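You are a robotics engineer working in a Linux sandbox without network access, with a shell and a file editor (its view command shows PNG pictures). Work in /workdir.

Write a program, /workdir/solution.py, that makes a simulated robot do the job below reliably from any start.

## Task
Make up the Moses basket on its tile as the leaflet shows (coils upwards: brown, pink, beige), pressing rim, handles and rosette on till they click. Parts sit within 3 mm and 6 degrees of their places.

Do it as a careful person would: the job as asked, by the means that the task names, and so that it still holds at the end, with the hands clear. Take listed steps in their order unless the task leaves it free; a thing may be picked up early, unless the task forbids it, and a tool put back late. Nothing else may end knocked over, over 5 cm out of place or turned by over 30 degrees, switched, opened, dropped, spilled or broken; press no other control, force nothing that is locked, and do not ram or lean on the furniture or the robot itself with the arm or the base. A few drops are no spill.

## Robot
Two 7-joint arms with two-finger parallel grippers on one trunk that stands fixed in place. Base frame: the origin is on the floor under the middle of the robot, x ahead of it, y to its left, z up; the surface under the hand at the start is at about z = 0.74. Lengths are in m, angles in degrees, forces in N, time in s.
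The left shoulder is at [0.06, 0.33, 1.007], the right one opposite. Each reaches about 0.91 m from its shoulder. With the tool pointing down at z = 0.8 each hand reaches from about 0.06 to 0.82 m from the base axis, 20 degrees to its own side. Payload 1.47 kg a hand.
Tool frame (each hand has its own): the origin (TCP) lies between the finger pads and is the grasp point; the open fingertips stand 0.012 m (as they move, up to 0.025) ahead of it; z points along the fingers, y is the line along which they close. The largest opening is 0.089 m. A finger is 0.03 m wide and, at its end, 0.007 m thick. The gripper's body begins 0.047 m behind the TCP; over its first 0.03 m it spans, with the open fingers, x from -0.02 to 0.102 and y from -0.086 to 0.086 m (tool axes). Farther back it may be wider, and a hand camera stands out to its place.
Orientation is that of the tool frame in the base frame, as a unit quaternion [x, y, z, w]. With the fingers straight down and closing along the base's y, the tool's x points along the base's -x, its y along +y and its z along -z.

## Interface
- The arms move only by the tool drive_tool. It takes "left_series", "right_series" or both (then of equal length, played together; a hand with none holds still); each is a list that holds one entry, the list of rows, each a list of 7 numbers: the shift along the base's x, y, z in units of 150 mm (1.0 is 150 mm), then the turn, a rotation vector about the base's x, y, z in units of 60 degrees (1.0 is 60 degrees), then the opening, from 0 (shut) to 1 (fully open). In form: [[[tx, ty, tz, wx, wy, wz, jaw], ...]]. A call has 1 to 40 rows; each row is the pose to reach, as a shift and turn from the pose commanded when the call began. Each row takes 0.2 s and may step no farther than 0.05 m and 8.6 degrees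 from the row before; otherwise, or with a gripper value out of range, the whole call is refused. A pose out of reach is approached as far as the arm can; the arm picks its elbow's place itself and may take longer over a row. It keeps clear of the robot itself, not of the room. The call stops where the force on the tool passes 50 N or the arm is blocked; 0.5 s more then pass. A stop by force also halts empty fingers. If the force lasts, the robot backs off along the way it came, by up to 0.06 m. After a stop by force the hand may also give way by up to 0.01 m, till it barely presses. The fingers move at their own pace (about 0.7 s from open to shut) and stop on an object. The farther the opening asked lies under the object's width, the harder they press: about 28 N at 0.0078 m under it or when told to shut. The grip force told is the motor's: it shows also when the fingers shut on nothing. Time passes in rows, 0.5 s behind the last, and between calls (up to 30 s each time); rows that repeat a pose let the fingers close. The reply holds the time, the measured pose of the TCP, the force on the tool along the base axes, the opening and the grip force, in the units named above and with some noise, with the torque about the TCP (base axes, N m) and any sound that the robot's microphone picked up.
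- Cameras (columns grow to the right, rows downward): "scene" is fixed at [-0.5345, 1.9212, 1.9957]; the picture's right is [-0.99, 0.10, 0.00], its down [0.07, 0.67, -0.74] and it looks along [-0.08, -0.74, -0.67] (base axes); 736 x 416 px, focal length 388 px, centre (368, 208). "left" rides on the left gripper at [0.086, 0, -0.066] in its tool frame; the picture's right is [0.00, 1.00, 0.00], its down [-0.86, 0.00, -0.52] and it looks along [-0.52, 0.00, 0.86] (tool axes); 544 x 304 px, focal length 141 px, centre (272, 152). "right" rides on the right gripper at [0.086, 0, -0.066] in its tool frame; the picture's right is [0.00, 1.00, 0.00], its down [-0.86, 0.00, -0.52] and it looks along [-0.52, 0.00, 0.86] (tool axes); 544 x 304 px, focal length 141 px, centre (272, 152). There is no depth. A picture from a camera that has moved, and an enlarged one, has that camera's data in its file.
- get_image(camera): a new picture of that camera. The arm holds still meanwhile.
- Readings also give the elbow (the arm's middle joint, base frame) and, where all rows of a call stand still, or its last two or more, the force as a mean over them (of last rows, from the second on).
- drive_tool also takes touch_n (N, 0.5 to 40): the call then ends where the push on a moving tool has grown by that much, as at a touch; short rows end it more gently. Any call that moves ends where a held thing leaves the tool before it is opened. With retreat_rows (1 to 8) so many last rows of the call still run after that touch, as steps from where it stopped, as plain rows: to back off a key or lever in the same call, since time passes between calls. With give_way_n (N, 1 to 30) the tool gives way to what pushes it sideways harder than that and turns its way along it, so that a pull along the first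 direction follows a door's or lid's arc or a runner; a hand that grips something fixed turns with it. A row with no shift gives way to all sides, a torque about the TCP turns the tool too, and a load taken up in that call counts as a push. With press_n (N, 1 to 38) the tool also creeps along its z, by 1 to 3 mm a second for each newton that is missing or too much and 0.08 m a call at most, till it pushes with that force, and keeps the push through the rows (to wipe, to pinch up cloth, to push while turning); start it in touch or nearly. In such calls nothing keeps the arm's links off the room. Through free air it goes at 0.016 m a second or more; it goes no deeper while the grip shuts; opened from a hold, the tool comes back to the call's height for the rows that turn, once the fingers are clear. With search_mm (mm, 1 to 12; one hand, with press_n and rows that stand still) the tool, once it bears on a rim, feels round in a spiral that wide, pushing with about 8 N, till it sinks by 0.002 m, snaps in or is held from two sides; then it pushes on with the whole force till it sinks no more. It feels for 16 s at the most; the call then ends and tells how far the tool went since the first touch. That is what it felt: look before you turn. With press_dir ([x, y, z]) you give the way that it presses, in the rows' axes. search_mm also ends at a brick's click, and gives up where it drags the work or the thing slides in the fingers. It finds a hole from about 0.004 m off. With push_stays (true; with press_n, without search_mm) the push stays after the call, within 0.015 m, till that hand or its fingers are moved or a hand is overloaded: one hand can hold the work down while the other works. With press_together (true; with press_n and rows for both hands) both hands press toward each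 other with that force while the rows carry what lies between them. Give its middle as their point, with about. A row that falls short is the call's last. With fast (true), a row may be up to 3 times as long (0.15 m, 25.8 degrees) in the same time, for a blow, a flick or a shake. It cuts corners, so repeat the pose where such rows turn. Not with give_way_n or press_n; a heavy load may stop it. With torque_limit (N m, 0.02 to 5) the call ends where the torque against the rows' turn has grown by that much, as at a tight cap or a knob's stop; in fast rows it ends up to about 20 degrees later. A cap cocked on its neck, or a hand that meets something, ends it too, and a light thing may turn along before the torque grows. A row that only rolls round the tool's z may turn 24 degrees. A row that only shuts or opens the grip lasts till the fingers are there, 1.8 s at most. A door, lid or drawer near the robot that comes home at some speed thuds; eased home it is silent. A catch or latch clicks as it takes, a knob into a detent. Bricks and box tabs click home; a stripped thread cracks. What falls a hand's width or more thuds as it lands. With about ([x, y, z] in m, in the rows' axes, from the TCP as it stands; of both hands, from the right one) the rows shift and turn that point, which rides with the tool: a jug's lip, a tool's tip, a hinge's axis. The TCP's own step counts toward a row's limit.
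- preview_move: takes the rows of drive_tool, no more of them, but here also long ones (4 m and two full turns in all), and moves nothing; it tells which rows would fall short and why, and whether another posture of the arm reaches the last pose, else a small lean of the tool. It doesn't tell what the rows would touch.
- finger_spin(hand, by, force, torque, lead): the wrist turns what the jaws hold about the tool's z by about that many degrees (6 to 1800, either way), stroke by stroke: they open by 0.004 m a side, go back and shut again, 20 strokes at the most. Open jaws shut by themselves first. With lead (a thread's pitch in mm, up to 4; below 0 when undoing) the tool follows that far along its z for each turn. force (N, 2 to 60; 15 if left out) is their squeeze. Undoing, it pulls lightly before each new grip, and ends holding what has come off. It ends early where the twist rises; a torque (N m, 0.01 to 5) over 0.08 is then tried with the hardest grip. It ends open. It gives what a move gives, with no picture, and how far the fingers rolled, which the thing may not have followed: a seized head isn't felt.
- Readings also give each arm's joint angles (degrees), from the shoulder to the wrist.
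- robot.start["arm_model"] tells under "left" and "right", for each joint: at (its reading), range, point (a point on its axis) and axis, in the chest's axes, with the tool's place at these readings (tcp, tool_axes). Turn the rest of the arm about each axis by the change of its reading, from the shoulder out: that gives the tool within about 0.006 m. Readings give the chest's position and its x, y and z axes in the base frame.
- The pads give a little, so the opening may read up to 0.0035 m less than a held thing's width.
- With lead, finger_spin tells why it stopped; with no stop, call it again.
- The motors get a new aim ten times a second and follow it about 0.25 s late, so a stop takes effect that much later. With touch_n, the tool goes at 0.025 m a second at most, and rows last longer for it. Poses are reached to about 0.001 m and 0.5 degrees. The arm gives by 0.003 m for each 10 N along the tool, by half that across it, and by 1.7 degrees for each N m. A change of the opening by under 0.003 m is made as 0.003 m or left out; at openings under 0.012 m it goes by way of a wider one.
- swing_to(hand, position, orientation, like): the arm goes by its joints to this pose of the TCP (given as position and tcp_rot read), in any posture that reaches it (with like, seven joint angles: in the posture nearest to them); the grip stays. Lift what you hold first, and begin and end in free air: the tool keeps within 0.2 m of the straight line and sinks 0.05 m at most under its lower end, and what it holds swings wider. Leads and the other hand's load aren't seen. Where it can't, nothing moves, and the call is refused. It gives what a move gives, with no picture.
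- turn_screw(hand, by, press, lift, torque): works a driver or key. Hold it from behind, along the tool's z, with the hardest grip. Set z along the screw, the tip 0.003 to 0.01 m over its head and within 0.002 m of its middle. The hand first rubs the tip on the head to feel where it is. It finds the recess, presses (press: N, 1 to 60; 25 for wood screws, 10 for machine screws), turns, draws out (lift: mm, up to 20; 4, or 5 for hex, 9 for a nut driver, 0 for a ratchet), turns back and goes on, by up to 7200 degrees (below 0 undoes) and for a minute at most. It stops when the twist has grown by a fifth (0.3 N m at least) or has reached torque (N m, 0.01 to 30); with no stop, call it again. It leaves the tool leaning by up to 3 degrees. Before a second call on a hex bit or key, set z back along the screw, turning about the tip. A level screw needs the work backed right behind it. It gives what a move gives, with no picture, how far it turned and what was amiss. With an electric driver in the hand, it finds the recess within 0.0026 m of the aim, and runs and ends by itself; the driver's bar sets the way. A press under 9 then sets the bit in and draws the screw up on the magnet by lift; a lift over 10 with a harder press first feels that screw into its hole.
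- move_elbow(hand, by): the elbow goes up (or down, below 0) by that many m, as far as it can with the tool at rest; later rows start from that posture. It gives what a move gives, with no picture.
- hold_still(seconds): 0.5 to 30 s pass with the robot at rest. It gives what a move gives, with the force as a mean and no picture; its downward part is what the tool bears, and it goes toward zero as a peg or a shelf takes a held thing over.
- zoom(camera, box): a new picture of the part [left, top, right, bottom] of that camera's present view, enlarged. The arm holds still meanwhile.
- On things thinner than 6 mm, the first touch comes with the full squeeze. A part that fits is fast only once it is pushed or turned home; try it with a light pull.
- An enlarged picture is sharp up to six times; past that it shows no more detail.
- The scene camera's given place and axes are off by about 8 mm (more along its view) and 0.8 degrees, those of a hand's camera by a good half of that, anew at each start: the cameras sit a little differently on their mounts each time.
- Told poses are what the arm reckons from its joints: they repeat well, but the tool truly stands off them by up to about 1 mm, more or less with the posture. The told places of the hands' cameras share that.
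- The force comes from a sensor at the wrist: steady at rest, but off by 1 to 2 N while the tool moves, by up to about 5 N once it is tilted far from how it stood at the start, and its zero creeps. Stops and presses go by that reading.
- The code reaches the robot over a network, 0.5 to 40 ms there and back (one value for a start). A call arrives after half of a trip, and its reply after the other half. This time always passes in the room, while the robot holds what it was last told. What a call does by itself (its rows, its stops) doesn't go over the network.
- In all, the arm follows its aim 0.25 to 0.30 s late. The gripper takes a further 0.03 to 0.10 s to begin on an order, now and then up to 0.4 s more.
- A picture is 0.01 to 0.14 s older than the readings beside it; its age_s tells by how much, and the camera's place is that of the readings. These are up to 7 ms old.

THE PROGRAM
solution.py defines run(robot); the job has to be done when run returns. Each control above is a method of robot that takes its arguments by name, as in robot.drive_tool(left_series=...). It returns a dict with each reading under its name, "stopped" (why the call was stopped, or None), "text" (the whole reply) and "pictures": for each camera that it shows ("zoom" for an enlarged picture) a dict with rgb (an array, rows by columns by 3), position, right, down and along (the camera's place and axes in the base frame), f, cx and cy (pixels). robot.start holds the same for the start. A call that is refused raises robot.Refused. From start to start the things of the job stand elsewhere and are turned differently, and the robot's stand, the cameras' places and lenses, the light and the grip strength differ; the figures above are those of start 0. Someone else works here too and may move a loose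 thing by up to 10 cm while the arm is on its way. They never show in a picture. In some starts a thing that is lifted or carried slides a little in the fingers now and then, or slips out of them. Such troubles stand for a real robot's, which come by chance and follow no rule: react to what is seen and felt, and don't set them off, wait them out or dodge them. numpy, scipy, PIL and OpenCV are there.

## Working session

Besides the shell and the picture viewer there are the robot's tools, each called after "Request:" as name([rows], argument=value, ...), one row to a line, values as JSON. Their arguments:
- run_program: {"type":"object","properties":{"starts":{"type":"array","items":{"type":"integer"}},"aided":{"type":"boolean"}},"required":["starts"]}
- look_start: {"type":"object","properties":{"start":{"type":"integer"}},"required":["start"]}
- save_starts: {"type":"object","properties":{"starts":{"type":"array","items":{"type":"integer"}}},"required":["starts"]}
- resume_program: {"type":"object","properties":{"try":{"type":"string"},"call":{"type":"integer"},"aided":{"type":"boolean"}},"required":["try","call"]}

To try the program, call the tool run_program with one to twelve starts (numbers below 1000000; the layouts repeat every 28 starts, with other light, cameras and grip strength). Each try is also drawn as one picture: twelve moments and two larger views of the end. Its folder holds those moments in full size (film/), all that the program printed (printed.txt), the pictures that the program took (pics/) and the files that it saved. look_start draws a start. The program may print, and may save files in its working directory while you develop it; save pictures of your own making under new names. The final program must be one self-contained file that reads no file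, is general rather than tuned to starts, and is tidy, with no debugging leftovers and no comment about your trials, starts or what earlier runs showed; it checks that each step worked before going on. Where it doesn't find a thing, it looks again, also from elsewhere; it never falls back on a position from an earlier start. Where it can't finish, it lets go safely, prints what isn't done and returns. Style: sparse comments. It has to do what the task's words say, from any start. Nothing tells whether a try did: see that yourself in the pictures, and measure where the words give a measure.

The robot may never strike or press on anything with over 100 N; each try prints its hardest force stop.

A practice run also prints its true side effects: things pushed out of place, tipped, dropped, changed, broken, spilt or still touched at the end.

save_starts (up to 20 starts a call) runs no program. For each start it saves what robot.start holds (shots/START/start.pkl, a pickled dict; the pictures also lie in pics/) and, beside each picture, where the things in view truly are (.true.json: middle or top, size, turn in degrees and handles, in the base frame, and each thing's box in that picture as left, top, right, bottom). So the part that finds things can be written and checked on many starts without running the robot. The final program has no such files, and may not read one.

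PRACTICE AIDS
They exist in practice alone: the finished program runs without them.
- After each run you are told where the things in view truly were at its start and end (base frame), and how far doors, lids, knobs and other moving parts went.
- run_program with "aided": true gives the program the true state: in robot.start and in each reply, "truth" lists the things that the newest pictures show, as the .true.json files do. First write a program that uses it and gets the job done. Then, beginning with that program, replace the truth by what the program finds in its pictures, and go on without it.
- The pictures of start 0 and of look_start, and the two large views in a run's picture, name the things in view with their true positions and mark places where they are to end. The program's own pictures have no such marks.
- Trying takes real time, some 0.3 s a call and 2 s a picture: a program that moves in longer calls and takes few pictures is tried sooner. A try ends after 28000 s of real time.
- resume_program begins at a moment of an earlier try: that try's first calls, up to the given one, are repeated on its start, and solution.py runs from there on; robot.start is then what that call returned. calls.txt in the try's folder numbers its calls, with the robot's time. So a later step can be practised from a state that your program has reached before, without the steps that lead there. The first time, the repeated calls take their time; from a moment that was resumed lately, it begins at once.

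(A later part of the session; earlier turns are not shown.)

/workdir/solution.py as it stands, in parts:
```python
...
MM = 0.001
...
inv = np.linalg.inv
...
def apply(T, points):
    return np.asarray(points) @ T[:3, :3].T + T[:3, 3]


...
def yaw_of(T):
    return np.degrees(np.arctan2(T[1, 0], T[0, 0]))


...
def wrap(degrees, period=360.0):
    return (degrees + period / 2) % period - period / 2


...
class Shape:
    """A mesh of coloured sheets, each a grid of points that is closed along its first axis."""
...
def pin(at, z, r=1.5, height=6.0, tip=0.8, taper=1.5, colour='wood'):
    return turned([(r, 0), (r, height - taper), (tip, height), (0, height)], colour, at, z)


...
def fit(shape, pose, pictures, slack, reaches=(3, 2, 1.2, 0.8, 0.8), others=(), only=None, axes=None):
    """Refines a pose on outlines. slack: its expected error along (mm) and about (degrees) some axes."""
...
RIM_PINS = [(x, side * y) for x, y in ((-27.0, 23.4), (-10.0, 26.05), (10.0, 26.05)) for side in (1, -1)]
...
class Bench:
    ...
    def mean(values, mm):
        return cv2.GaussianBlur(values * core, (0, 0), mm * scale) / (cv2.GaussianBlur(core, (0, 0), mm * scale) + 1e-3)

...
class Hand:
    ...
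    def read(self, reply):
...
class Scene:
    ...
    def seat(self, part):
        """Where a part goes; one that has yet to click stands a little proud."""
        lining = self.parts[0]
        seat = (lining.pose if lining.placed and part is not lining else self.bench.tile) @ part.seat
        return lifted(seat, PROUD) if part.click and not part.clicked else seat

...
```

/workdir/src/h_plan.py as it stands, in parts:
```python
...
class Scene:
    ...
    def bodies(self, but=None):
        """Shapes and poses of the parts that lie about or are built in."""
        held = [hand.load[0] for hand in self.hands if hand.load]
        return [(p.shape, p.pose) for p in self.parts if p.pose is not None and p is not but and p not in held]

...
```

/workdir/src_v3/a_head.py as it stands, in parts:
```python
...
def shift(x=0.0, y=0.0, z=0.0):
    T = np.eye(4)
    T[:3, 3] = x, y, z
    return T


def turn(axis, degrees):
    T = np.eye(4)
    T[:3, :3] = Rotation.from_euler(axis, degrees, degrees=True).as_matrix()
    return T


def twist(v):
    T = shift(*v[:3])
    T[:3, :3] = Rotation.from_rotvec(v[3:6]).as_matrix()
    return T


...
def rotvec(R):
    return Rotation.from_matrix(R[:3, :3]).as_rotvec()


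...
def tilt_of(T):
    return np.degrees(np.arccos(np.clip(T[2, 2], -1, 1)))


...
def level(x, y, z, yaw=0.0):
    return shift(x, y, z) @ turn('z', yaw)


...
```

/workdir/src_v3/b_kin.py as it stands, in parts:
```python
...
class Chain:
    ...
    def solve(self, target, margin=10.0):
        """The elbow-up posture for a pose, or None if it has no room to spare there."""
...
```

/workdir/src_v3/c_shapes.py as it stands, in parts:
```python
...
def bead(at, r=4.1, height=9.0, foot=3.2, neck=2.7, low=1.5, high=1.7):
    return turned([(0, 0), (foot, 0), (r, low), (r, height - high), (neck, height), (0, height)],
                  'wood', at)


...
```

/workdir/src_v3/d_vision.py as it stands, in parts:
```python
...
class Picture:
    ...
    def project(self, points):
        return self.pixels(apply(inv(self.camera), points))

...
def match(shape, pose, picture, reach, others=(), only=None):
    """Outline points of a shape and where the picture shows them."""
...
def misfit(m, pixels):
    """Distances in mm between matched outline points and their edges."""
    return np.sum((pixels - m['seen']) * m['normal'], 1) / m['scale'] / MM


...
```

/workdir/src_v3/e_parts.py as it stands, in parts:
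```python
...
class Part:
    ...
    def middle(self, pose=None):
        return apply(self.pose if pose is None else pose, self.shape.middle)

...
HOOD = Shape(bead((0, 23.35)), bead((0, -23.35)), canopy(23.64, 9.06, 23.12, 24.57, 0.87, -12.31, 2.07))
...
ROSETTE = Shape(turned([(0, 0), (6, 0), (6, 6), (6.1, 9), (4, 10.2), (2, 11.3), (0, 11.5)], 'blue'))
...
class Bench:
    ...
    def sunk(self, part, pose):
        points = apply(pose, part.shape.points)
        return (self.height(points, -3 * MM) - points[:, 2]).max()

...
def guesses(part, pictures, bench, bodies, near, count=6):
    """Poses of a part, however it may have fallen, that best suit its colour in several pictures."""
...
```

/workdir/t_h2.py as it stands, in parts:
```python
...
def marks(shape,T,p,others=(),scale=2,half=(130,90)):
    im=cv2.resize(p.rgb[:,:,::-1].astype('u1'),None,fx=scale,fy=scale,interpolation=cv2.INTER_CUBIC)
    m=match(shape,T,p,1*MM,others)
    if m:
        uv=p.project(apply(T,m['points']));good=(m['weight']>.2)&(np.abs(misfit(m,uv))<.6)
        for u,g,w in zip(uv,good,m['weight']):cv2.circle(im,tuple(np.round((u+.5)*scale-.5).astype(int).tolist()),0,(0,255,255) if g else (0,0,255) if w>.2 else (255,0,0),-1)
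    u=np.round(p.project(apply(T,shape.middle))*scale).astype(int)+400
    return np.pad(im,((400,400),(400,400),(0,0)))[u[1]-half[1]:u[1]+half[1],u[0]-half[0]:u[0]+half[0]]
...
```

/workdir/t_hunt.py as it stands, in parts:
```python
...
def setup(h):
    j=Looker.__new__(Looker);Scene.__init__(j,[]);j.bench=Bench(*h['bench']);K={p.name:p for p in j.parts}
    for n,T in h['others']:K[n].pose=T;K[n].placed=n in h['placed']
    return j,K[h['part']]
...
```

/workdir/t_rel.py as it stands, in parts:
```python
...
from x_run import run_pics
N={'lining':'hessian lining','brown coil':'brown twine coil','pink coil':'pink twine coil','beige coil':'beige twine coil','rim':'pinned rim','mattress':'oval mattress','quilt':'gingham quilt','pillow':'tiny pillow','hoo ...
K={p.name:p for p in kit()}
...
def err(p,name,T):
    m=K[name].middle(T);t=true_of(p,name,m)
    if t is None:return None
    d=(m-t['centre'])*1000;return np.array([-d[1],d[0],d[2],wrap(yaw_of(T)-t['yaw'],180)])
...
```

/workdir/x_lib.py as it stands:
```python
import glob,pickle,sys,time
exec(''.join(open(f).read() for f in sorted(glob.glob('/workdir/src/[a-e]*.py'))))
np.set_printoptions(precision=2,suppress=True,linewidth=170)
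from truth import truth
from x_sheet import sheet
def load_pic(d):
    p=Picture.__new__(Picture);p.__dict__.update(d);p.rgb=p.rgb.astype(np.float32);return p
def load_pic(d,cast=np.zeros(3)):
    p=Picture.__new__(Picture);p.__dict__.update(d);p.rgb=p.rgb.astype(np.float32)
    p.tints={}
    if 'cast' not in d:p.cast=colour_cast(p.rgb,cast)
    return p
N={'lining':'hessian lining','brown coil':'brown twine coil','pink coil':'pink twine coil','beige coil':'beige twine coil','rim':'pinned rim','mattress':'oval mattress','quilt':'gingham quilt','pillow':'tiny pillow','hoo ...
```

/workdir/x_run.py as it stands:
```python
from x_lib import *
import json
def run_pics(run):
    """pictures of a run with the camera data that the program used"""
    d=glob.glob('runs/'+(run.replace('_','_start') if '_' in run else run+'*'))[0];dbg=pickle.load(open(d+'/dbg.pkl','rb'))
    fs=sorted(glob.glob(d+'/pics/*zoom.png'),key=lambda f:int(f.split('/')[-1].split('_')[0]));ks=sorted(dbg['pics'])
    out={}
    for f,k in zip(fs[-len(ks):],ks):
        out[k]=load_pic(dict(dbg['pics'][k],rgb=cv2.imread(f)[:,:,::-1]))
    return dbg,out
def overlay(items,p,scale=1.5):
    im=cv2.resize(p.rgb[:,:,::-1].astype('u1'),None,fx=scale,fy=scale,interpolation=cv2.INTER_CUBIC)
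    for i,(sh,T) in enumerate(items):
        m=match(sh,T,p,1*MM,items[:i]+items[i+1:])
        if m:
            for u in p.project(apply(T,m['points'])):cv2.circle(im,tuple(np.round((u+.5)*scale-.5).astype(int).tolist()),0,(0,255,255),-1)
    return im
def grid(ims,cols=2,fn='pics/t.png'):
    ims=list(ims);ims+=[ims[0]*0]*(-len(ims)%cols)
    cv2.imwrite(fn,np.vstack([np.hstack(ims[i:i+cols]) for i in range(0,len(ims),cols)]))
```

View /workdir/pics/t.png

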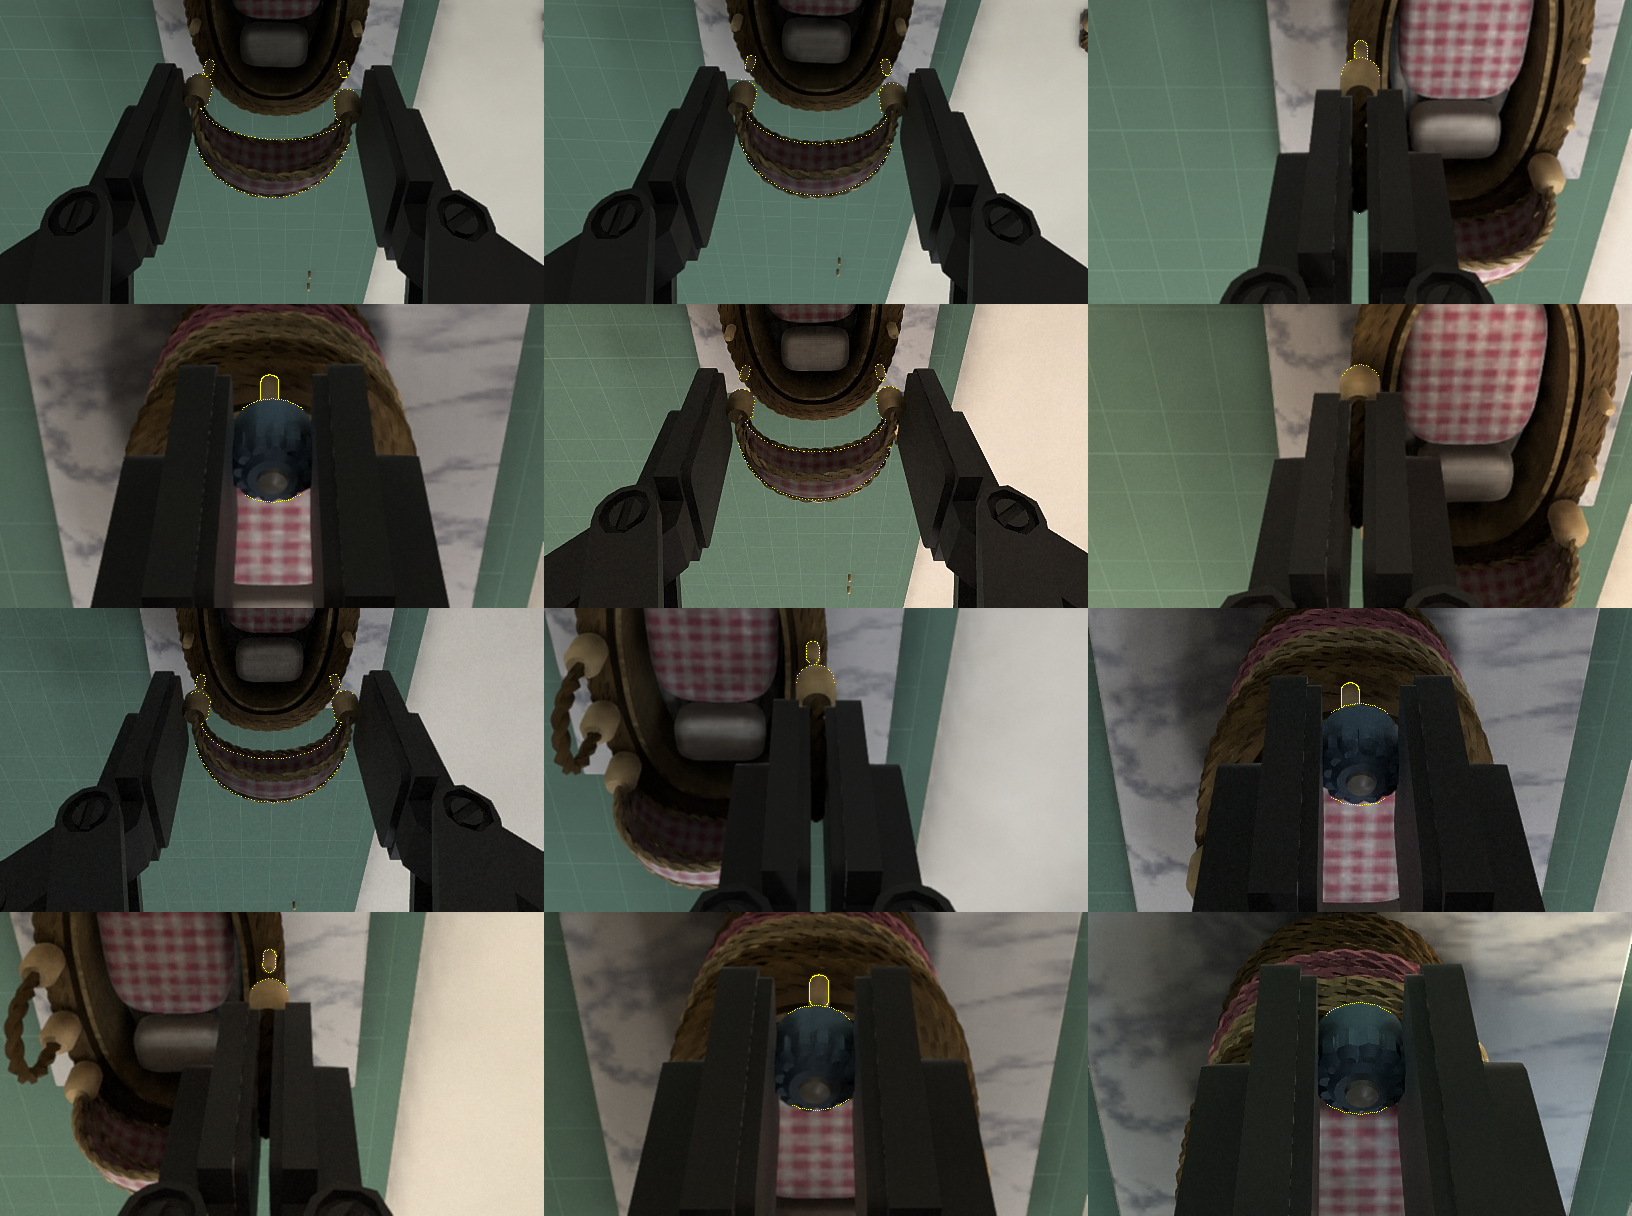

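```bash
cd /workdir && cat > t_pin.py <<'E'
import sys,glob,pickle,collections,re
from solution import *
from x_run import run_pics,overlay,grid
from t_rel import err,K,true_of
np.set_printoptions(precision=1,suppress=True,linewidth=200)
R=collections.defaultdict(list);ims=[]
for f in sorted(glob.glob('runs/029_start*/dbg.pkl')):
    run='029_'+f.split('start')[1].split('/')[0]
    d,P=run_pics(run);F=d['fits'];L=open(f.replace('dbg.pkl','log.txt')).read().split('\n')
    for k,v in F.items():
        name=v['name']
        if v['who']=='follow' and name in('hood','first handle','second handle','rosette') and F[k-1]['who']=='gauge':
            n=F[k-1]['pics'][-1];g=[F[i] for i in range(k-3,k) if F[i]['who']=='gauge' and F[i]['pics'][-1]==n]
            T=g[0]['T'] if g[1]['q']<max(g[0]['q']+.1,.65) else g[1]['T']
            if len(g)>2 and g[2]['q']>.6:T=g[2]['T']
            p=P[n];part=K[name];e=err(d['pics'][n],name,T)
            if e is None or abs(e[:2]).max()>5:continue
            i=next(i for i,l in enumerate(L) if 'fit%03d follow'%k in l);tt=[]
            for l in L[i+1:]:
                if 'follow' in l or '== step' in l:break
                m=re.search(r'NOTE short (\S+) of (\S+) off \[ *(\S+) +(\S+) *\]',l)
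                if m:tt.append([float(x) for x in m.groups()])
            if not tt:continue
            tt=np.array(tt)
            rim=v['T'];others=[(part.shape,T)]+[(K[q].shape,rim@inv(K['rim'].seat)@K[q].seat) for q in list(K)[:list(K).index(name)] if q!='rim']
            mine=[a for a in RIM_PINS if np.hypot(*(np.array(a)-part.seat[:2,3]/MM))<(24 if name=='hood' else 11) and (name!='hood' or a[0]==-27)]
            sh=Shape(*[pin(a,7.2) for a in mine])
            T2,q=fit(sh,rim,[p],(1.5,1.5,.01,.01,.01,1),(2,1.2,.8,.8),others)
            at=np.r_[part.seat[:2,3],0];dp=(apply(inv(rim)@T2,at)-at)[:2]*1000
            ray=apply(inv(rim),p.camera[:3,3])-apply(inv(rim),T[:3,3]);slope=ray[0]/ray[2]
            ok=tt[:,0]<tt[:,1]-2.5
            dz=np.median(tt[~ok,0]-tt[~ok,1]) if (~ok).any() else tt[0,0]
            if ok.any():R[name.split()[-1]].append(np.r_[tt[-1,2:],tt[-1,2:]-dp,tt[-1,2]-dp[0]-dz*slope,dz,tt[-1,0],slope,len(tt),q*10,wrap(yaw_of(T2)-yaw_of(rim))])
            else:R[name.split()[-1]+' fail'].append(np.r_[-dp,-dp[0]-dz*slope,dz,len(tt),q*10,wrap(yaw_of(T2)-yaw_of(rim)),int(run[4:])])
for n,a in R.items():
    a=np.array(a);print(n,len(a),'offxy, off-pins xy, x z-corrected, dz, short, slope, n, q, dyaw');print(a if 'fail' not in n else a[:8]);print(' mean',a.mean(0));print(' sd  ',a.std(0))
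E
python t_pin.py
```

```text
hood fail 13 offxy, off-pins xy, x z-corrected, dz, short, slope, n, q, dyaw
[[ 0.8 -0.  -0.1  1.   5.   9.  -0.1  0. ]
 [ 0.8 -0.   0.6  0.1  7.   7.7 -0.   0. ]
 [ 0.8  0.  -0.4  0.9  6.   8.4  0.1  0. ]
 [ 0.8 -0.1  0.8 -0.1  8.   8.4 -0.   0. ]
 [ 0.6  0.   0.2  0.5  5.   8.5 -0.2  0. ]
 [ 0.7 -0.1  0.8 -0.1  7.   8.7 -0.2  0. ]
 [ 0.8 -0.2  1.  -0.2  6.   8.5  0.2  0. ]
 [ 0.7 -0.   0.8 -0.1  8.   8.3  0.   0. ]]
 mean [ 0.6 -0.   0.4  0.2  6.2  8.6 -0.   3.8]
 sd   [0.1 0.1 0.5 0.4 1.1 0.4 0.1 5.2]
hood 9 offxy, off-pins xy, x z-corrected, dz, short, slope, n, q, dyaw
[[-0.5  0.1 -0.1  0.1 -0.8  0.9  0.8  0.9  3.   8.4 -0.2]
 [ 0.1  0.5  0.4  0.6  0.   0.4  0.4  0.9  1.   8.9  0. ]
 [-1.1 -1.3 -0.9 -1.4 -0.5 -0.3  0.4  1.1  2.   8.6  0. ]
 [-1.  -0.4 -0.5 -0.4 -0.5 -0.   0.6  0.8  3.   8.7 -0.2]
 [-0.4  1.7  0.3  1.5 -0.5  0.9  1.1  0.8  4.   8.8 -0.3]
 [ 1.   0.6  1.4  0.6  0.5  1.1  1.   0.9  2.   8.3 -0.1]
 [ 0.2  0.1  0.5  0.2 -0.3  1.   1.   0.8  1.   8.8 -0.1]
 [-0.6 -0.2 -0.1 -0.3 -0.9  0.9  0.9  0.9  1.   9.   0.1]
 [-0.2  0.2  0.5  0.1 -0.3  0.9  0.9  0.8  1.   8.3 -0.1]]
 mean [-0.3  0.2  0.2  0.1 -0.4  0.6  0.8  0.9  2.   8.6 -0.1]
 sd   [0.6 0.7 0.6 0.7 0.4 0.5 0.2 0.1 1.1 0.2 0.1]
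handle 17 offxy, off-pins xy, x z-corrected, dz, short, slope, n, q, dyaw
[[-0.   0.5  0.4  0.6  0.2  0.2  0.2  0.8  1.  10.  -0. ]
 [-0.6 -0.  -0.1 -0.  -0.5  0.4  0.4  0.8  1.  10.   0. ]
 [ 0.6  1.   0.9  1.1  2.8 -2.5  1.7  0.8  4.  10.  -0. ]
 [ 0.4  0.7  0.8  0.5  0.7  0.1  0.1  0.8  1.  10.   0. ]
 [ 1.4  0.1  1.9  0.1  2.5 -0.7 -1.9  0.9  2.   9.7 -0. ]
 [-0.9 -0.1 -0.7 -0.  -1.5  0.9  0.7  0.8  3.  10.  -0. ]
 [-0.9 -0.6 -0.5 -0.5 -0.5 -0.1 -0.2  0.9  3.  10.   0. ]
 [-0.1  0.3  0.4  0.3 -0.2  0.7  0.7  0.8  1.  10.   0. ]
 [ 0.2  0.4  0.8  0.3  0.7  0.2  0.2  0.8  1.  10.   0. ]
 [ 0.8 -0.1  1.3 -0.1  1.2  0.1  0.1  0.8  1.   9.6  0. ]
 [-1.   0.4 -0.6  0.3 -0.6 -0.  -0.1  0.8  3.   8.8  0. ]
 [ 0.3  0.3  0.7  0.3  0.3  0.5  0.5  0.8  1.  10.  -0. ]
 [ 0.   0.3  0.6  0.3  1.3 -0.9 -0.9  0.9  1.  10.   0. ]
 [-0.4  0.1 -0.3  0.3 -0.1 -0.2 -0.2  0.8  1.  10.  -0. ]
 [-0.2  0.2  0.3  0.3 -0.3  0.7  0.7  0.9  1.  10.   0. ]
 [-0.7  0.3 -0.4  0.6  0.6 -1.1 -0.2  0.8  3.  10.  -0. ]
 [-0.6  0.1 -0.3  0.2 -0.3  0.   0.   0.8  1.   9.3 -0. ]]
 mean [-0.1  0.2  0.3  0.3  0.4 -0.1  0.1  0.8  1.7  9.8 -0. ]
 sd   [0.6 0.3 0.7 0.3 1.1 0.8 0.7 0.  1.  0.3 0. ]
rosette fail 10 offxy, off-pins xy, x z-corrected, dz, short, slope, n, q, dyaw
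[[ 1.  -0.3  0.9  0.1  5.  10.  -0.   1. ]
 [ 0.9  0.1 -0.5  1.4  5.  10.  -0.  12. ]
 [ 0.7 -0.9 -1.1  2.1  5.  10.   0.  13. ]
 [ 0.6 -0.9  0.7 -0.1  7.  10.   0.  13. ]
 [ 0.8 -1.1  0.9 -0.1  6.   9.3  0.  13. ]
 [ 0.3  0.1 -0.4  0.7  5.  10.   0.   6. ]
 [ 0.3  0.6  0.5 -0.2  7.  10.   0.   6. ]
 [ 0.4 -0.1  0.5 -0.1  6.  10.   0.   6. ]]
 mean [ 0.6 -0.3  0.3  0.4  5.8  9.9  0.   8.6]
 sd   [0.2 0.5 0.7 0.7 0.9 0.2 0.  3.9]
rosette 9 offxy, off-pins xy, x z-corrected, dz, short, slope, n, q, dyaw
[[-1.9  0.7 -0.9  0.6 -0.9 -0.1  0.1  0.9  7.  10.  -0. ]
 [-1.1  0.3 -0.4  0.2 -0.9  0.4  0.2  1.1  3.  10.   0. ]
 [ 2.  -0.3  2.6 -0.2  2.7 -0.1 -0.4  1.   6.  10.  -0. ]
 [-1.5  1.4 -0.9  0.4 -0.7 -0.2 -0.3  0.8  4.  10.  -0. ]
 [-0.2  0.1  0.2  0.  -1.6  1.9  1.9  0.9  1.  10.  -0. ]
 [-1.   1.  -0.5  1.2 -0.4 -0.2 -0.2  0.9  3.  10.   0. ]
 [ 2.6  0.   3.   0.   3.7 -0.8 -1.3  1.   7.  10.   0. ]
 [-1.4  0.2 -0.9  0.3 -1.   0.   0.   0.9  3.  10.   0. ]
 [-1.   0.6 -0.2  0.5 -0.2  0.   0.1  1.   4.  10.  -0. ]]
 mean [-0.4  0.4  0.2  0.4  0.1  0.1  0.   0.9  4.2 10.  -0. ]
 sd   [1.5 0.5 1.4 0.4 1.7 0.7 0.8 0.1 1.9 0.  0. ]
handle fail 1 offxy, off-pins xy, x z-corrected, dz, short, slope, n, q, dyaw
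[[ 0.3 -0.2  1.7 -1.6  5.  10.   0.  12. ]]
 mean [ 0.3 -0.2  1.7 -1.6  5.  10.   0.  12. ]
 sd   [0. 0. 0. 0. 0. 0. 0. 0.]
```

```bash
cd /workdir && for s in 1 3 6 8 9 10 12 13 25; do grep -B2 "NOTE seated hood" runs/029_start$s/log.txt | grep "inspect" | cut -c1-130; done; grep "on_seat\|HUNT" runs/029_start9/log.txt | tail -8 | cut -c1-150; cat t_hunt.py t_h2.py
```

```text
   fit219 inspect (599.2 -102.8 799.6 y-90.2 t4.6) d [ 1.48 -0.16  1.27] [-1.67 -4.25  1.6 ] q 0.80
   fit169 inspect (551.3 -2.6 800.4 y-90.5 t11.7) d [1.59 0.02 1.3 ] [ -0.11 -11.74  -0.03] q 0.87
   fit187 inspect (599.6 46.0 800.4 y-91.0 t4.2) d [ 0.58 -0.2   1.52] [-1.27 -3.95 -0.87] q 0.82
   fit244 inspect (600.7 -155.2 800.7 y-90.5 t3.1) d [0.59 0.31 1.89] [ 2.43 -1.92  0.37] q 0.75
   fit172 inspect (551.6 -104.5 800.9 y-89.9 t11.4) d [ 2.46 -0.04  1.63] [ -0.31 -11.45   0.02] q 0.92
   fit212 inspect (548.7 -1.5 800.6 y-90.4 t3.0) d [ 0.44 -0.21  1.56] [-0.5   2.97 -0.73] q 0.76
   fit226 inspect (600.1 45.9 800.2 y-90.3 t3.7) d [ 0.62 -0.21  1.58] [-0.92 -3.57 -0.97] q 0.81
   fit213 inspect (598.7 -52.7 799.8 y-89.4 t5.3) d [ 1.79 -0.25  1.22] [-0.66 -5.24 -1.54] q 0.86
   fit181 inspect (549.8 -103.9 800.9 y-89.2 t2.5) d [1.36 0.17 1.77] [ 0.3  -2.44 -0.43] q 0.85
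   fit294 on_seat (551.9 -102.0 799.3 y-90.5 t0.0) d [-1.75  0.5   0.  ] [ 0.   -0.01 -0.22] q 0.37
  HUNT hood False False true [551. -92. 815. -90.   4.]
   fit306 on_seat (551.9 -102.3 799.3 y-89.6 t0.0) d [-1.48  0.47  0.  ] [ 0.   -0.    0.65] q 0.31
  HUNT hood False False true [551. -92. 815. -90.   4.]
   fit318 on_seat (551.8 -102.2 799.3 y-89.8 t0.0) d [-1.61  0.43 -0.  ] [ 0.   -0.    0.45] q 0.32
  HUNT hood False False true [551. -92. 815. -90.   4.]
   fit330 on_seat (551.8 -102.6 799.3 y-89.4 t0.0) d [-1.19  0.39  0.  ] [-0.  -0.   0.9] q 0.31
  HUNT hood False False true [551. -92. 815. -90.   4.]
"""offline re-run of the saved hunts: python t_hunt.py RUN..."""
from x_run import *
exec(''.join(open(f).read() for f in sorted(glob.glob('/workdir/src/[f-i]*.py'))))
def setup(h):
    j=Looker.__new__(Looker);Scene.__init__(j,[]);j.bench=Bench(*h['bench']);K={p.name:p for p in j.parts}
    for n,T in h['others']:K[n].pose=T;K[n].placed=n in h['placed']
    return j,K[h['part']]
if __name__=='__main__':
  for run in sys.argv[1:]:
    d,P=run_pics(run.split(':')[0])
    for i,h in enumerate(d['hunts'] or []):
        if ':' in run and str(i) not in run.split(':')[1].split(','):continue
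        j,part=setup(h);pics=[P[k] for k in h['pics']][:5]
        if len(pics)<2:continue
        near=np.r_[h['near'][:2],min(h['near'][2],j.bench.tile[2,3]+.015)];t=time.time()
        T=j.locate(part,pics,near);tr=h['true']
        print(run,i,part.name,'near',(near*1000).round(),'true',tr,'->',None if T is None else ((part.middle(T)*1000-(0 if tr is None else tr[:3])).round(1),round(yaw_of(T)),round(tilt_of(T)),j.seated(part,T)),'was',h['found'] is not False,'%.0fs'%(time.time()-t),flush=True)
from t_hunt import *
def marks(shape,T,p,others=(),scale=2,half=(130,90)):
    im=cv2.resize(p.rgb[:,:,::-1].astype('u1'),None,fx=scale,fy=scale,interpolation=cv2.INTER_CUBIC)
    m=match(shape,T,p,1*MM,others)
    if m:
        uv=p.project(apply(T,m['points']));good=(m['weight']>.2)&(np.abs(misfit(m,uv))<.6)
        for u,g,w in zip(uv,good,m['weight']):cv2.circle(im,tuple(np.round((u+.5)*scale-.5).astype(int).tolist()),0,(0,255,255) if g else (0,0,255) if w>.2 else (255,0,0),-1)
    u=np.round(p.project(apply(T,shape.middle))*scale).astype(int)+400
    return np.pad(im,((400,400),(400,400),(0,0)))[u[1]-half[1]:u[1]+half[1],u[0]-half[0]:u[0]+half[0]]
if __name__=='__main__':
  ims=[]
  for a in sys.argv[1:]:
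    run,i=a.split(':');d,P=run_pics(run);h=d['hunts'][int(i)];j,part=setup(h);pics=[P[k] for k in h['pics']][:5];t=h['true']
    T=level(*t[:3]/1000,t[3])@shift(*-part.shape.middle);others=j.bodies(part)
    R,q=max((fit(part.shape,Ts,pics,(4,4,4,10,10,10),(4,2.5,1.5,1),others) for Ts in [T@shift(*part.shape.middle)@turn(a,s*(t[4]%180))@shift(*-part.shape.middle) for a in 'xy' for s in (1,-1)][:4 if t[4]%180 else 1]),key=lambda r:r[1])
    print(a,part.name,(part.middle(R)*1000-t[:3]).round(1),round(tilt_of(R)),'q %.2f'%q)
    ims+=[marks(part.shape,R,p,others) for p in (pics*2)[:5]]
  grid(ims,5)
```

```bash
cd /workdir && cat > t_hood.py <<'E'
from t_h2 import *
d,P=run_pics('029_9');h=d['hunts'][0];j,part=setup(h);pics=[P[k] for k in h['pics']][:5];others=j.bodies(part)
T=j.seat(part)@turn('y',-4.5)
R,q=fit(HOOD,T,pics,(4,4,4,10,10,10),(4,2.5,1.5,1),others);D=inv(j.seat(part))@R;print(D[:3,3]*1000,np.degrees(rotvec(D)),q)
ims=[marks(HOOD,R,p,others,3,(170,130)) for p in pics]
d,P=run_pics('029_0')
for i,h in enumerate(d['hunts']):print(i,h['part'],h['true'],h['near'],h['found'] is not False,len(h['pics']))
h=[h for h in d['hunts'] if h['found'] is False][0];j,part=setup(h);pics=[P[k] for k in h['pics']][:5];t=h['true']
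ims+=[marks(ROSETTE,shift(*t[:3]/1000),p,(),3,(170,130)) for p in pics]
grid(ims,5)
E
python t_hood.py; cat x_dims.py | head -40
```

```text
[0.25 0.28 0.04] [ 0.8  -7.31 -0.02] 0.5588972431077694
0 lining [355.  83. 759. -53.   0.] [0.45 0.11 0.76] True 5
1 brown coil [ 542. -194.  780.  104.   40.] [ 0.55 -0.13  0.82] True 5
2 brown coil [ 579. -228.  763.   96.    1.] [ 0.63 -0.21  0.79] True 5
3 hood [ 661. -103.  760.   90.  126.] [ 0.6  -0.1   0.83] True 5
4 hood [ 663. -103.  760.   89.  126.] [ 0.66 -0.1   0.79] False 5
5 hood [ 663. -103.  760.   89.  126.] [ 0.67 -0.1   0.76] False 5
6 hood [ 663. -103.  760.   89.  126.] [ 0.55 -0.13  0.76] False 5
7 hood [ 663. -103.  760.   89.  126.] [ 0.67 -0.1   0.76] False 5
8 hood [ 663. -103.  760.   89.  126.] [ 0.67 -0.1   0.76] False 5
9 hood [ 663. -103.  760.   89.  126.] [ 0.55 -0.13  0.76] False 5
10 hood [ 663. -103.  760.   89.  126.] [ 0.67 -0.1   0.76] False 5
11 hood [ 663. -103.  760.   89.  126.] [ 0.67 -0.1   0.76] False 5
12 hood [ 663. -103.  760.   89.  126.] [ 0.55 -0.13  0.76] False 5
13 hood [ 663. -103.  760.   89.  126.] [ 0.67 -0.1   0.76] False 5
14 hood [ 663. -103.  760.   89.  126.] [ 0.66 -0.1   0.76] False 5
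15 hood [ 663. -103.  760.   89.  126.] [ 0.55 -0.13  0.76] False 5
16 hood [ 663. -103.  760.   89.  126.] [ 0.66 -0.1   0.76] False 5
17 hood [ 663. -103.  760.   89.  126.] [ 0.65 -0.1   0.76] False 5
18 hood [ 663. -103.  760.   89.  126.] [ 0.55 -0.13  0.76] False 5
19 hood [ 663. -103.  760.   89.  126.] [ 0.65 -0.1   0.76] False 5
20 hood [ 663. -103.  760.   89.  126.] [ 0.67 -0.1   0.76] False 5
21 hood [ 663. -103.  760.   89.  126.] [ 0.55 -0.13  0.76] False 5
22 hood [ 663. -103.  760.   89.  126.] [ 0.67 -0.1   0.76] False 5
23 hood [ 663. -103.  760.   89.  126.] [ 0.67 -0.1   0.76] False 5
24 hood [ 663. -103.  760.   89.  126.] [ 0.55 -0.13  0.76] False 5
25 hood [ 663. -103.  760.   89.  126.] [ 0.67 -0.1   0.76] False 5
26 hood [ 663. -103.  760.   89.  126.] [ 0.67 -0.1   0.76] False 5
27 hood [ 663. -103.  760.   89.  126.] [ 0.55 -0.13  0.76] False 5
28 hood [ 663. -103.  760.   89.  126.] [ 0.67 -0.1   0.76] False 5
29 hood [ 663. -103.  760.   89.  126.] [ 0.67 -0.1   0.76] False 5
30 hood [ 663. -103.  760.   89.  126.] [ 0.55 -0.13  0.76] False 5
exec(''.join(open(f'src/{n}.py').read() for n in('a_head','c_shapes','d_vision')))
import pickle,sys
np.set_printoptions(precision=2,suppress=True,linewidth=170)
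MOUNT=shift(0.086,0,-0.066);MOUNT[:3,:3]=Rotation.from_matrix(np.array([[0,1,0],[-.8557,0,-.5174],[-.5174,0,.8557]]).T).as_matrix()
o=pickle.load(open('runs/011_start0/f.pkl','rb'));fix=pickle.load(open('fix0.pkl','rb'))
def rim(a,b,ai,bi,h,n,e,hx,hy,gx,gy,rx,r,ph,tip,tap):
    return Shape(ring(a,b,ai,bi,h,n,e,'brown'),*[pin(p,h,r,ph,tip,tap) for p in[(hx,hy),(hx,-hy),(gx,gy),(gx,-gy),(-gx,gy),(-gx,-gy),(rx,0)]])
def lining(A,B,fh,a,b,H,n,e):
    return Shape(oval([(0,0,0),(A-1,B-1,0),(A,B,1),(A,B,fh-1),(A-1,B-1,fh),(a,b,fh),(a,b,H/2),(a,b,H-e),(a-e,b-e,H),(a-2,b-2,H),(a-2,b-2,H/2),(a-2,b-2,4),(0,0,4)],'brown',n))
def handle(hx,r,h,foot,neck,low,high,half,spring,top,rr):
    return Shape(bead((hx,0),r,h,foot,neck,low,high),bead((-hx,0),r,h,foot,neck,low,high),arch(half,h,spring,top,rr))
def hood(hy,*c):
    return Shape(bead((0,hy),*BEAD),bead((0,-hy),*BEAD),canopy(*c))
BEAD=(4,9,3,2.6,1.2,1.5)
def ros(r0,h0,r1,h1,h2,r3,h3): return Shape(turned([(0,0),(r0,0),(r0,h0),(r1,h1),(r1,h2),(r3,h3),(0,h3)],'blue'))
def at(c,yaw,h): return level(c[0],c[1],.749,yaw)
J={'beige':('right',lambda *p:Shape(ring(*p,'beige')),[51.5,28.5,45,23,9,2.5,1],level(.62,-.305,.749,-90)),
'pink':('left',lambda *p:Shape(ring(*p,'pink')),[50,27.5,45,23,9,2.5,1],level(.614,.074,.749,75)),
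'brown':('right',lambda *p:Shape(ring(*p,'brown')),[49,27,45,23,9,2.5,1],None),
'rim':('right',rim,[53,29.5,45,23,8,2.5,1,-26,23.5,10,25.5,49,1.5,6,.8,1.5],level(.689,-.08,.749,-179)),
'lining':('left',lining,[47.5,25.5,3.5,44,22,39,2.5,.7],None),
'h1':('right',handle,[10,4,9,3,2.6,1.2,1.5,10,16,26,1.6],shift(.533,-.283,.752)@turn('z',96)@turn('x',97)@shift(0,0,-.014)),
'hood':('right',hood,[23.5,24.5,8,24,25,1,-12,2.1],level(.633,-.507,.749,90)@turn('y',-4)@shift(.0105)),
'quilt':('right',lambda *p:Shape(cushion(*p,'gingham')),[23,16.5,9,4,2],level(.715,-.332,.749,136)),
'matt':('left',lambda *p:Shape(cushion(*p,'white')),[40,18,19,2.5,2],level(.73,.018,.749,96)),
'pillow':('left',lambda *p:Shape(cushion(*p,'white')),[8,12.5,10,4,2],level(.63,.17,.749,-70)),
'ros':('left',ros,[5.5,5,6,6,9.5,2,12],level(.695,.181,.749,0)),
}
def draw(shape,pose,pics,fn,ms=None):
    ims=[]
    for p in pics:
        im=cv2.resize(p.rgb[:,:,::-1].astype('u1'),None,fx=1.5,fy=1.5,interpolation=cv2.INTER_CUBIC);m=match(shape,pose,p,1*MM)
        if m:
          for u,s,w in zip(p.project(apply(pose,m['points'])),m['seen'],m['weight']):
            cv2.circle(im,tuple(np.round((u+.5)*1.5-.5).astype(int).tolist()),0,(0,255,255),-1)
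            if w>.2:cv2.circle(im,tuple(np.round((s+.5)*1.5-.5).astype(int).tolist()),0,(0,0,255),-1)
        ims.append(im)
    ims+=[ims[0]*0]*(len(ims)%2)
    cv2.imwrite(fn,np.vstack([np.hstack(ims[i:i+2]) for i in range(0,len(ims),2)]))
if __name__=='__main__':
```

View /workdir/pics/t.png

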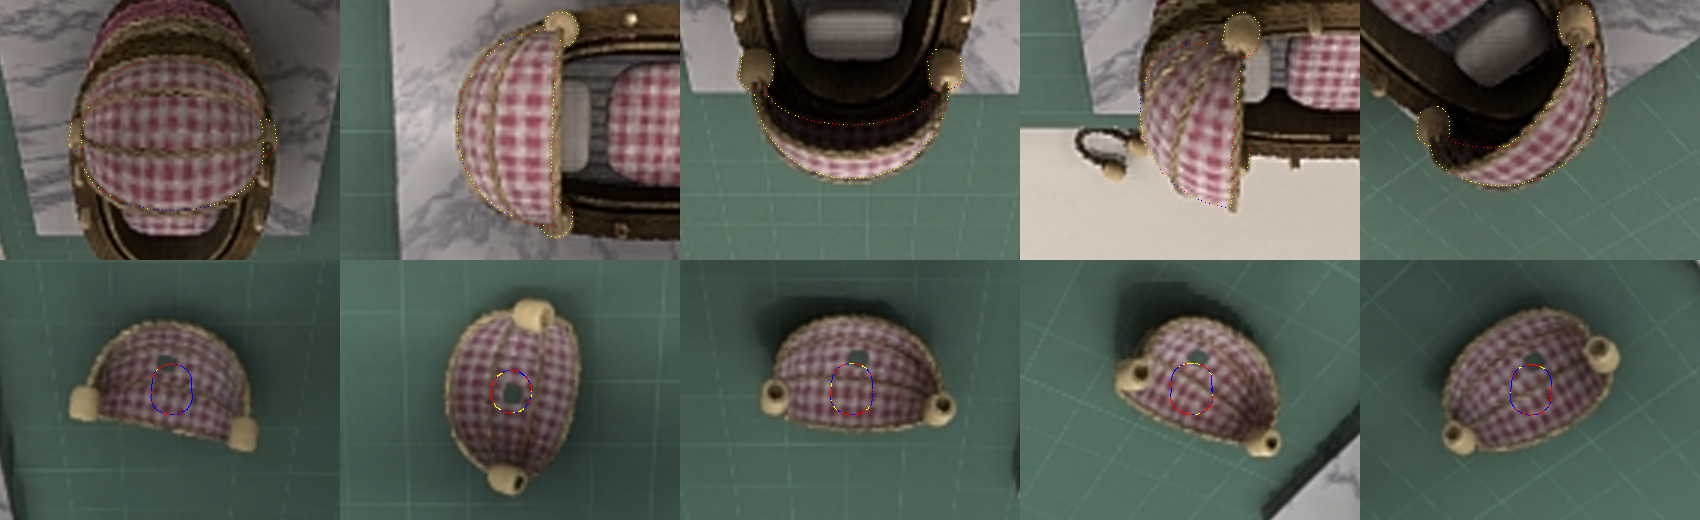

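```bash
cd /workdir && cat > t_hood.py <<'E'
from t_h2 import *
def go(a,show=0):
    run,i=a.split(':');d,P=run_pics(run);h=d['hunts'][int(i)];j,part=setup(h);pics=[P[k] for k in h['pics']][:5];others=j.bodies(part)
    near=np.r_[h['near'][:2],min(h['near'][2],j.bench.tile[2,3]+.015)];out=[]
    for T in guesses(part,pics,j.bench,others,near)[:4]:
        R,q=fit(HOOD,T,pics,(4,4,4,10,10,10),(4,2.5,1.5,1),others)
        print(a,(part.middle(T)*1000-h['true'][:3]).round(),round(tilt_of(T)),'->',(part.middle(R)*1000-h['true'][:3]).round(1),round(tilt_of(R)),round(yaw_of(R)),'q %.2f sunk %.1f'%(q,j.bench.sunk(part,R)*1000));out.append((q,R))
    R=max(out,key=lambda r:r[0])[1]
    return [marks(HOOD,R,p,others,3,(170,130)) for p in pics]
grid(go('029_0:3')+go('029_0:4')+go('029_9:0'),5)
E
python t_hood.py
```

```text
029_0:3 [ 0.  1. -0.] 121 -> [ 0.7  1.2 -0. ] 126 90 q 0.60 sunk 0.6
029_0:3 [-0. -1. -0.] 143 -> [ 0.7 -1.   2.6] 142 -104 q 0.43 sunk -1.6
029_0:3 [-2. -1.  0.] 128 -> [-1.4  0.1 -0.1] 129 -75 q 0.25 sunk 2.6
029_0:3 [-2. -1. -1.] 142 -> [ 0.  -1.3 -0.6] 136 85 q 0.49 sunk 1.2
029_0:4 [-1. -2. -0.] 143 -> [-0.6 -1.8  2.8] 144 -102 q 0.47 sunk -1.8
029_0:4 [-0. -1.  1.] 130 -> [-0.4 -1.1 -0. ] 131 87 q 0.59 sunk 0.7
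029_0:4 [ 3. -2.  1.] 132 -> [ 2.3 -2.5 -0.2] 130 101 q 0.29 sunk 2.6
029_0:4 [ 5. -3.  4.] 132 -> [ 4.9 -0.9  0.7] 134 -140 q 0.30 sunk 3.1
029_9:0 [ 4. -9. -5.] 112 -> [ 4.8 -9.2 -3.5] 112 -145 q 0.21 sunk -30.7
029_9:0 [ 3. -1. -1.] 2 -> [ 0.5  0.4 -1.2] 6 -92 q 0.49 sunk -37.4
029_9:0 [ 3. -2.  0.] 101 -> [ 1.1 -0.2 -0.5] 101 -75 q 0.46 sunk -40.4
029_9:0 [ 5. -4.  0.] 92 -> [ 4.7 -2.4  1.2] 90 169 q 0.38 sunk -36.1
```

View /workdir/pics/t.png

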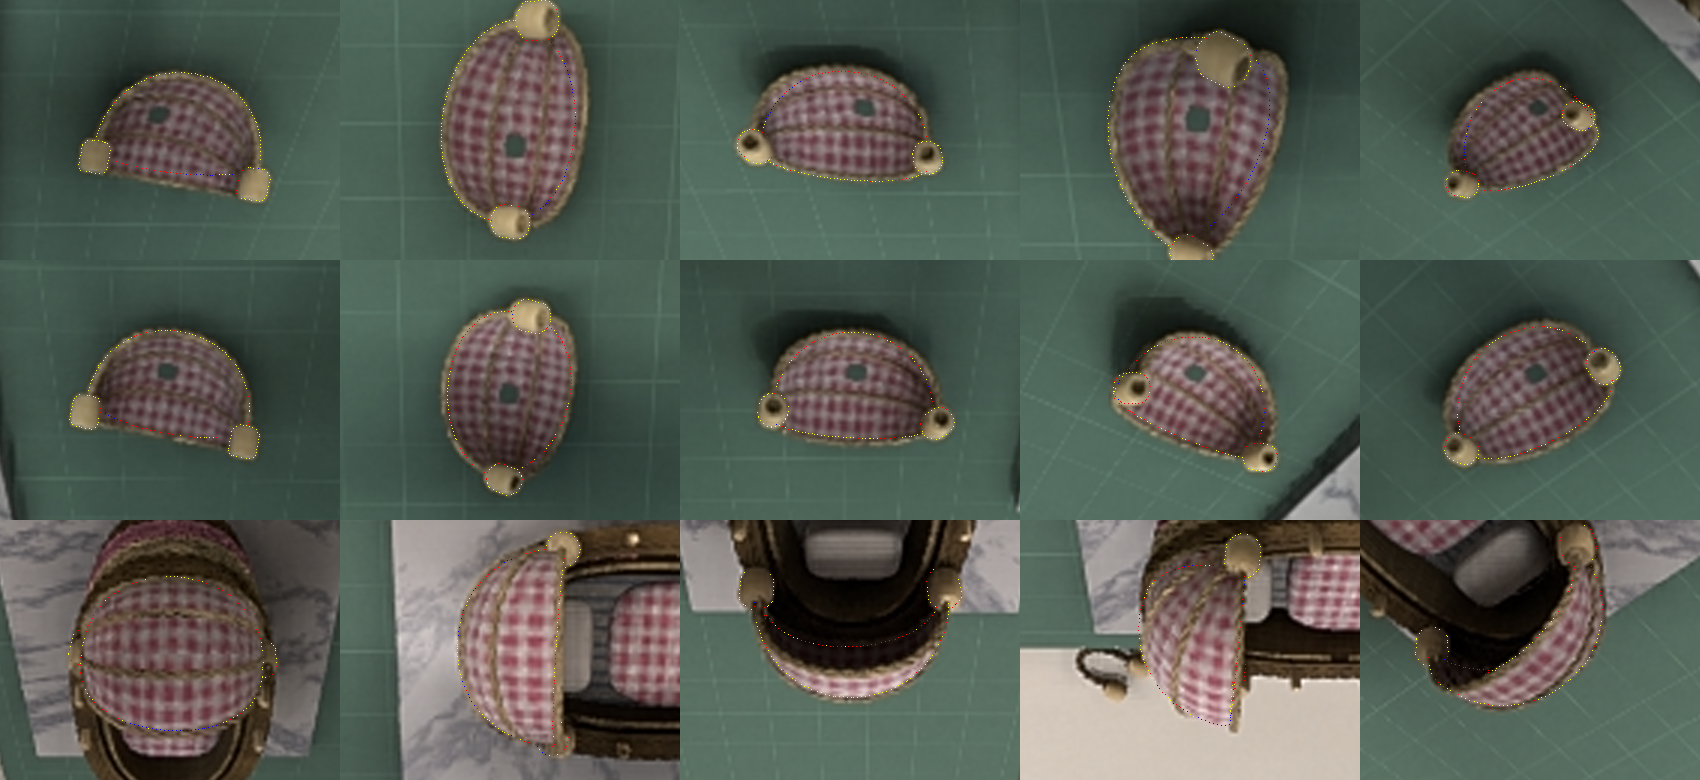

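```bash
cd /workdir && cat > t_hood.py <<'E'
from t_h2 import *
def canopy2(half,pivot,rise,depth,front,back,power,thick,lead):
    rib=np.radians(np.r_[back,back+5,np.linspace(back+14,76,5),85,90])
    t=np.linspace(0,np.pi,17);c,s=np.cos(t),np.sin(t)
    r=(np.abs(c)**power+np.abs(s)**power)**(-1/power);rows=[]
    for angles,less in((rib,0.0),(rib[::-1],thick)):
        rows+=[np.c_[lead+front*np.sin(a)-(depth-less)*r*s*np.cos(a),(half-less)*r*c,pivot+(rise-less)*r*s*np.sin(a)] for a in angles]
    col=np.array(['rope']+['gingham']*7+['rope']+['rope']+['lined']*7+['rope'])[:,None]
    return np.array(rows),col
def make(p):
    b=dict(r=p[1],height=p[2],foot=p[3],neck=p[4])
    return Shape(bead((0,p[0]),**b),bead((0,-p[0]),**b),canopy2(*p[5:]))
Shape.sprinkle=lambda s,x:None
p0=np.array([23.35,4.1,9,3.2,2.7, 23.64,9.06,23.12,24.57,.87,-20,2.07,2.0,0.0]);sd=np.array([.3,.2,.5,.3,.3,1,2,2,2,1,10,.3,.3,1])
def load(a):
    run,i=a.split(':');d,P=run_pics(run);h=d['hunts'][int(i)];j,part=setup(h);pics=[P[k] for k in h['pics']][:5];t=h['true']
    T=level(*t[:3]/1000,t[3])@turn('y',-t[4] if t[4]<20 else -t[4])@shift(*-HOOD.middle)
    c=[level(*t[:3]/1000,t[3]+y)@turn('y',s*t[4])@shift(*-HOOD.middle) for y in(0,180) for s in(1,-1)]
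    T,q=max((fit(HOOD,T,pics,(2,2,2,5,5,5),(4,2.5,1.5,1),j.bodies(part)) for T in c),key=lambda r:r[1]);print(a,q,tilt_of(T))
    return [T,pics,j.bodies(part)]
S=[load(a) for a in('029_0:3','029_0:4','029_0:7','029_9:0')]
# upright hoods on the board, two views each
for run in('029_1','029_3','029_6','029_13'):
    d,P=run_pics(run);v=[v for v in d['fits'].values() if v['name']=='hood' and v['who']=='trace' and len(v['pics'])==2][-1];S.append([v['T'],[P[k] for k in v['pics']],[]])
p=p0.copy()
for reach in(4,3,2,1.5,1,1,.8,.8):
    sh=make(p);M=[[m for m in(match(sh,T,q,reach*MM,o) for q in pics) if m] for T,pics,o in S]
    def res(v):
        sh=make(p+v[:len(p)]*sd);out=[]
        for i,(s,ms) in enumerate(zip(S,M)):
            T=s[0]@twist(v[len(p)+6*i:][:6]*np.r_[[3*MM]*3,[.1]*3])
            for m in ms:out.append(misfit(m,m['picture'].project(apply(T,sh.points[m['ends'][:,0]]*(1-m['share'])+sh.points[m['ends'][:,1]]*m['share']))))
        return np.concatenate(out)
    v=np.zeros(len(p)+6*len(S));w0=np.concatenate([m['weight'] for ms in M for m in ms])
    for _ in range(2):
        r=res(v);J=np.stack([(res(v+d)-r)/1e-3 for d in 1e-3*np.eye(len(v))],1);w=w0/(1+(r/(.4*reach))**2)**2/(1.5*reach)**2
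        prior=v.copy();prior[:len(p)]+=(p-p0)/sd
        v=v-np.linalg.solve(J.T@(J*w[:,None])+np.eye(len(v)),J.T@(w*r)+prior)
    for i,s in enumerate(S):s[0]=s[0]@twist(v[len(p)+6*i:][:6]*np.r_[[3*MM]*3,[.1]*3])
    p=p+v[:len(p)]*sd
print(p);sh=make(p);print(sh.low*1000,sh.high*1000)
for T,pics,o in S:
    R,q=fit(sh,T,pics,(1,1,1,2,2,2),others=o);print('%.2f'%q,(R[:3,3]*1000).round(1),round(tilt_of(R),1),'low',round(apply(R,sh.points)[:,2].min()*1000,1))
grid([marks(sh,S[i][0],q,S[i][2],3,(170,130)) for i in(0,3) for q in S[i][1]]+[marks(sh,S[i][0],q,(),2,(170,130)) for i in(4,5,6) for q in S[i][1]][:5],5)
E
python t_hood.py
```

```text
029_0:3 0.5793478260869566 126.45202215632312
029_0:4 0.5523917995444191 125.22585864476973
029_0:7 0.547945205479452 125.51478634931806
029_9:0 0.5399753997539976 6.9650327126864635
[ 23.37   4.07   9.22   3.41   2.82  24.01   7.33  25.1   24.23   0.89 -18.     2.27   1.99  -0.64]
[-24.88 -27.44  -0.43] [ 4.07 27.44 32.42]
0.66 [ 659.1 -108.6  777.9] 125.3 low 749.0
0.72 [ 660.2 -109.6  778.3] 124.2 low 749.6
0.69 [ 660.1 -109.7  778.5] 124.0 low 749.7
0.52 [ 551.8 -104.2  798.9] 6.7 low 795.7
0.88 [ 741.7 -376.9  749.6] 2.4 low 748.2
0.90 [ 670.8 -338.   750.5] 2.4 low 749.1
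0.88 [ 685.9 -292.9  750. ] 2.9 low 748.3
0.91 [ 625.5 -365.3  749.1] 3.3 low 747.3
```

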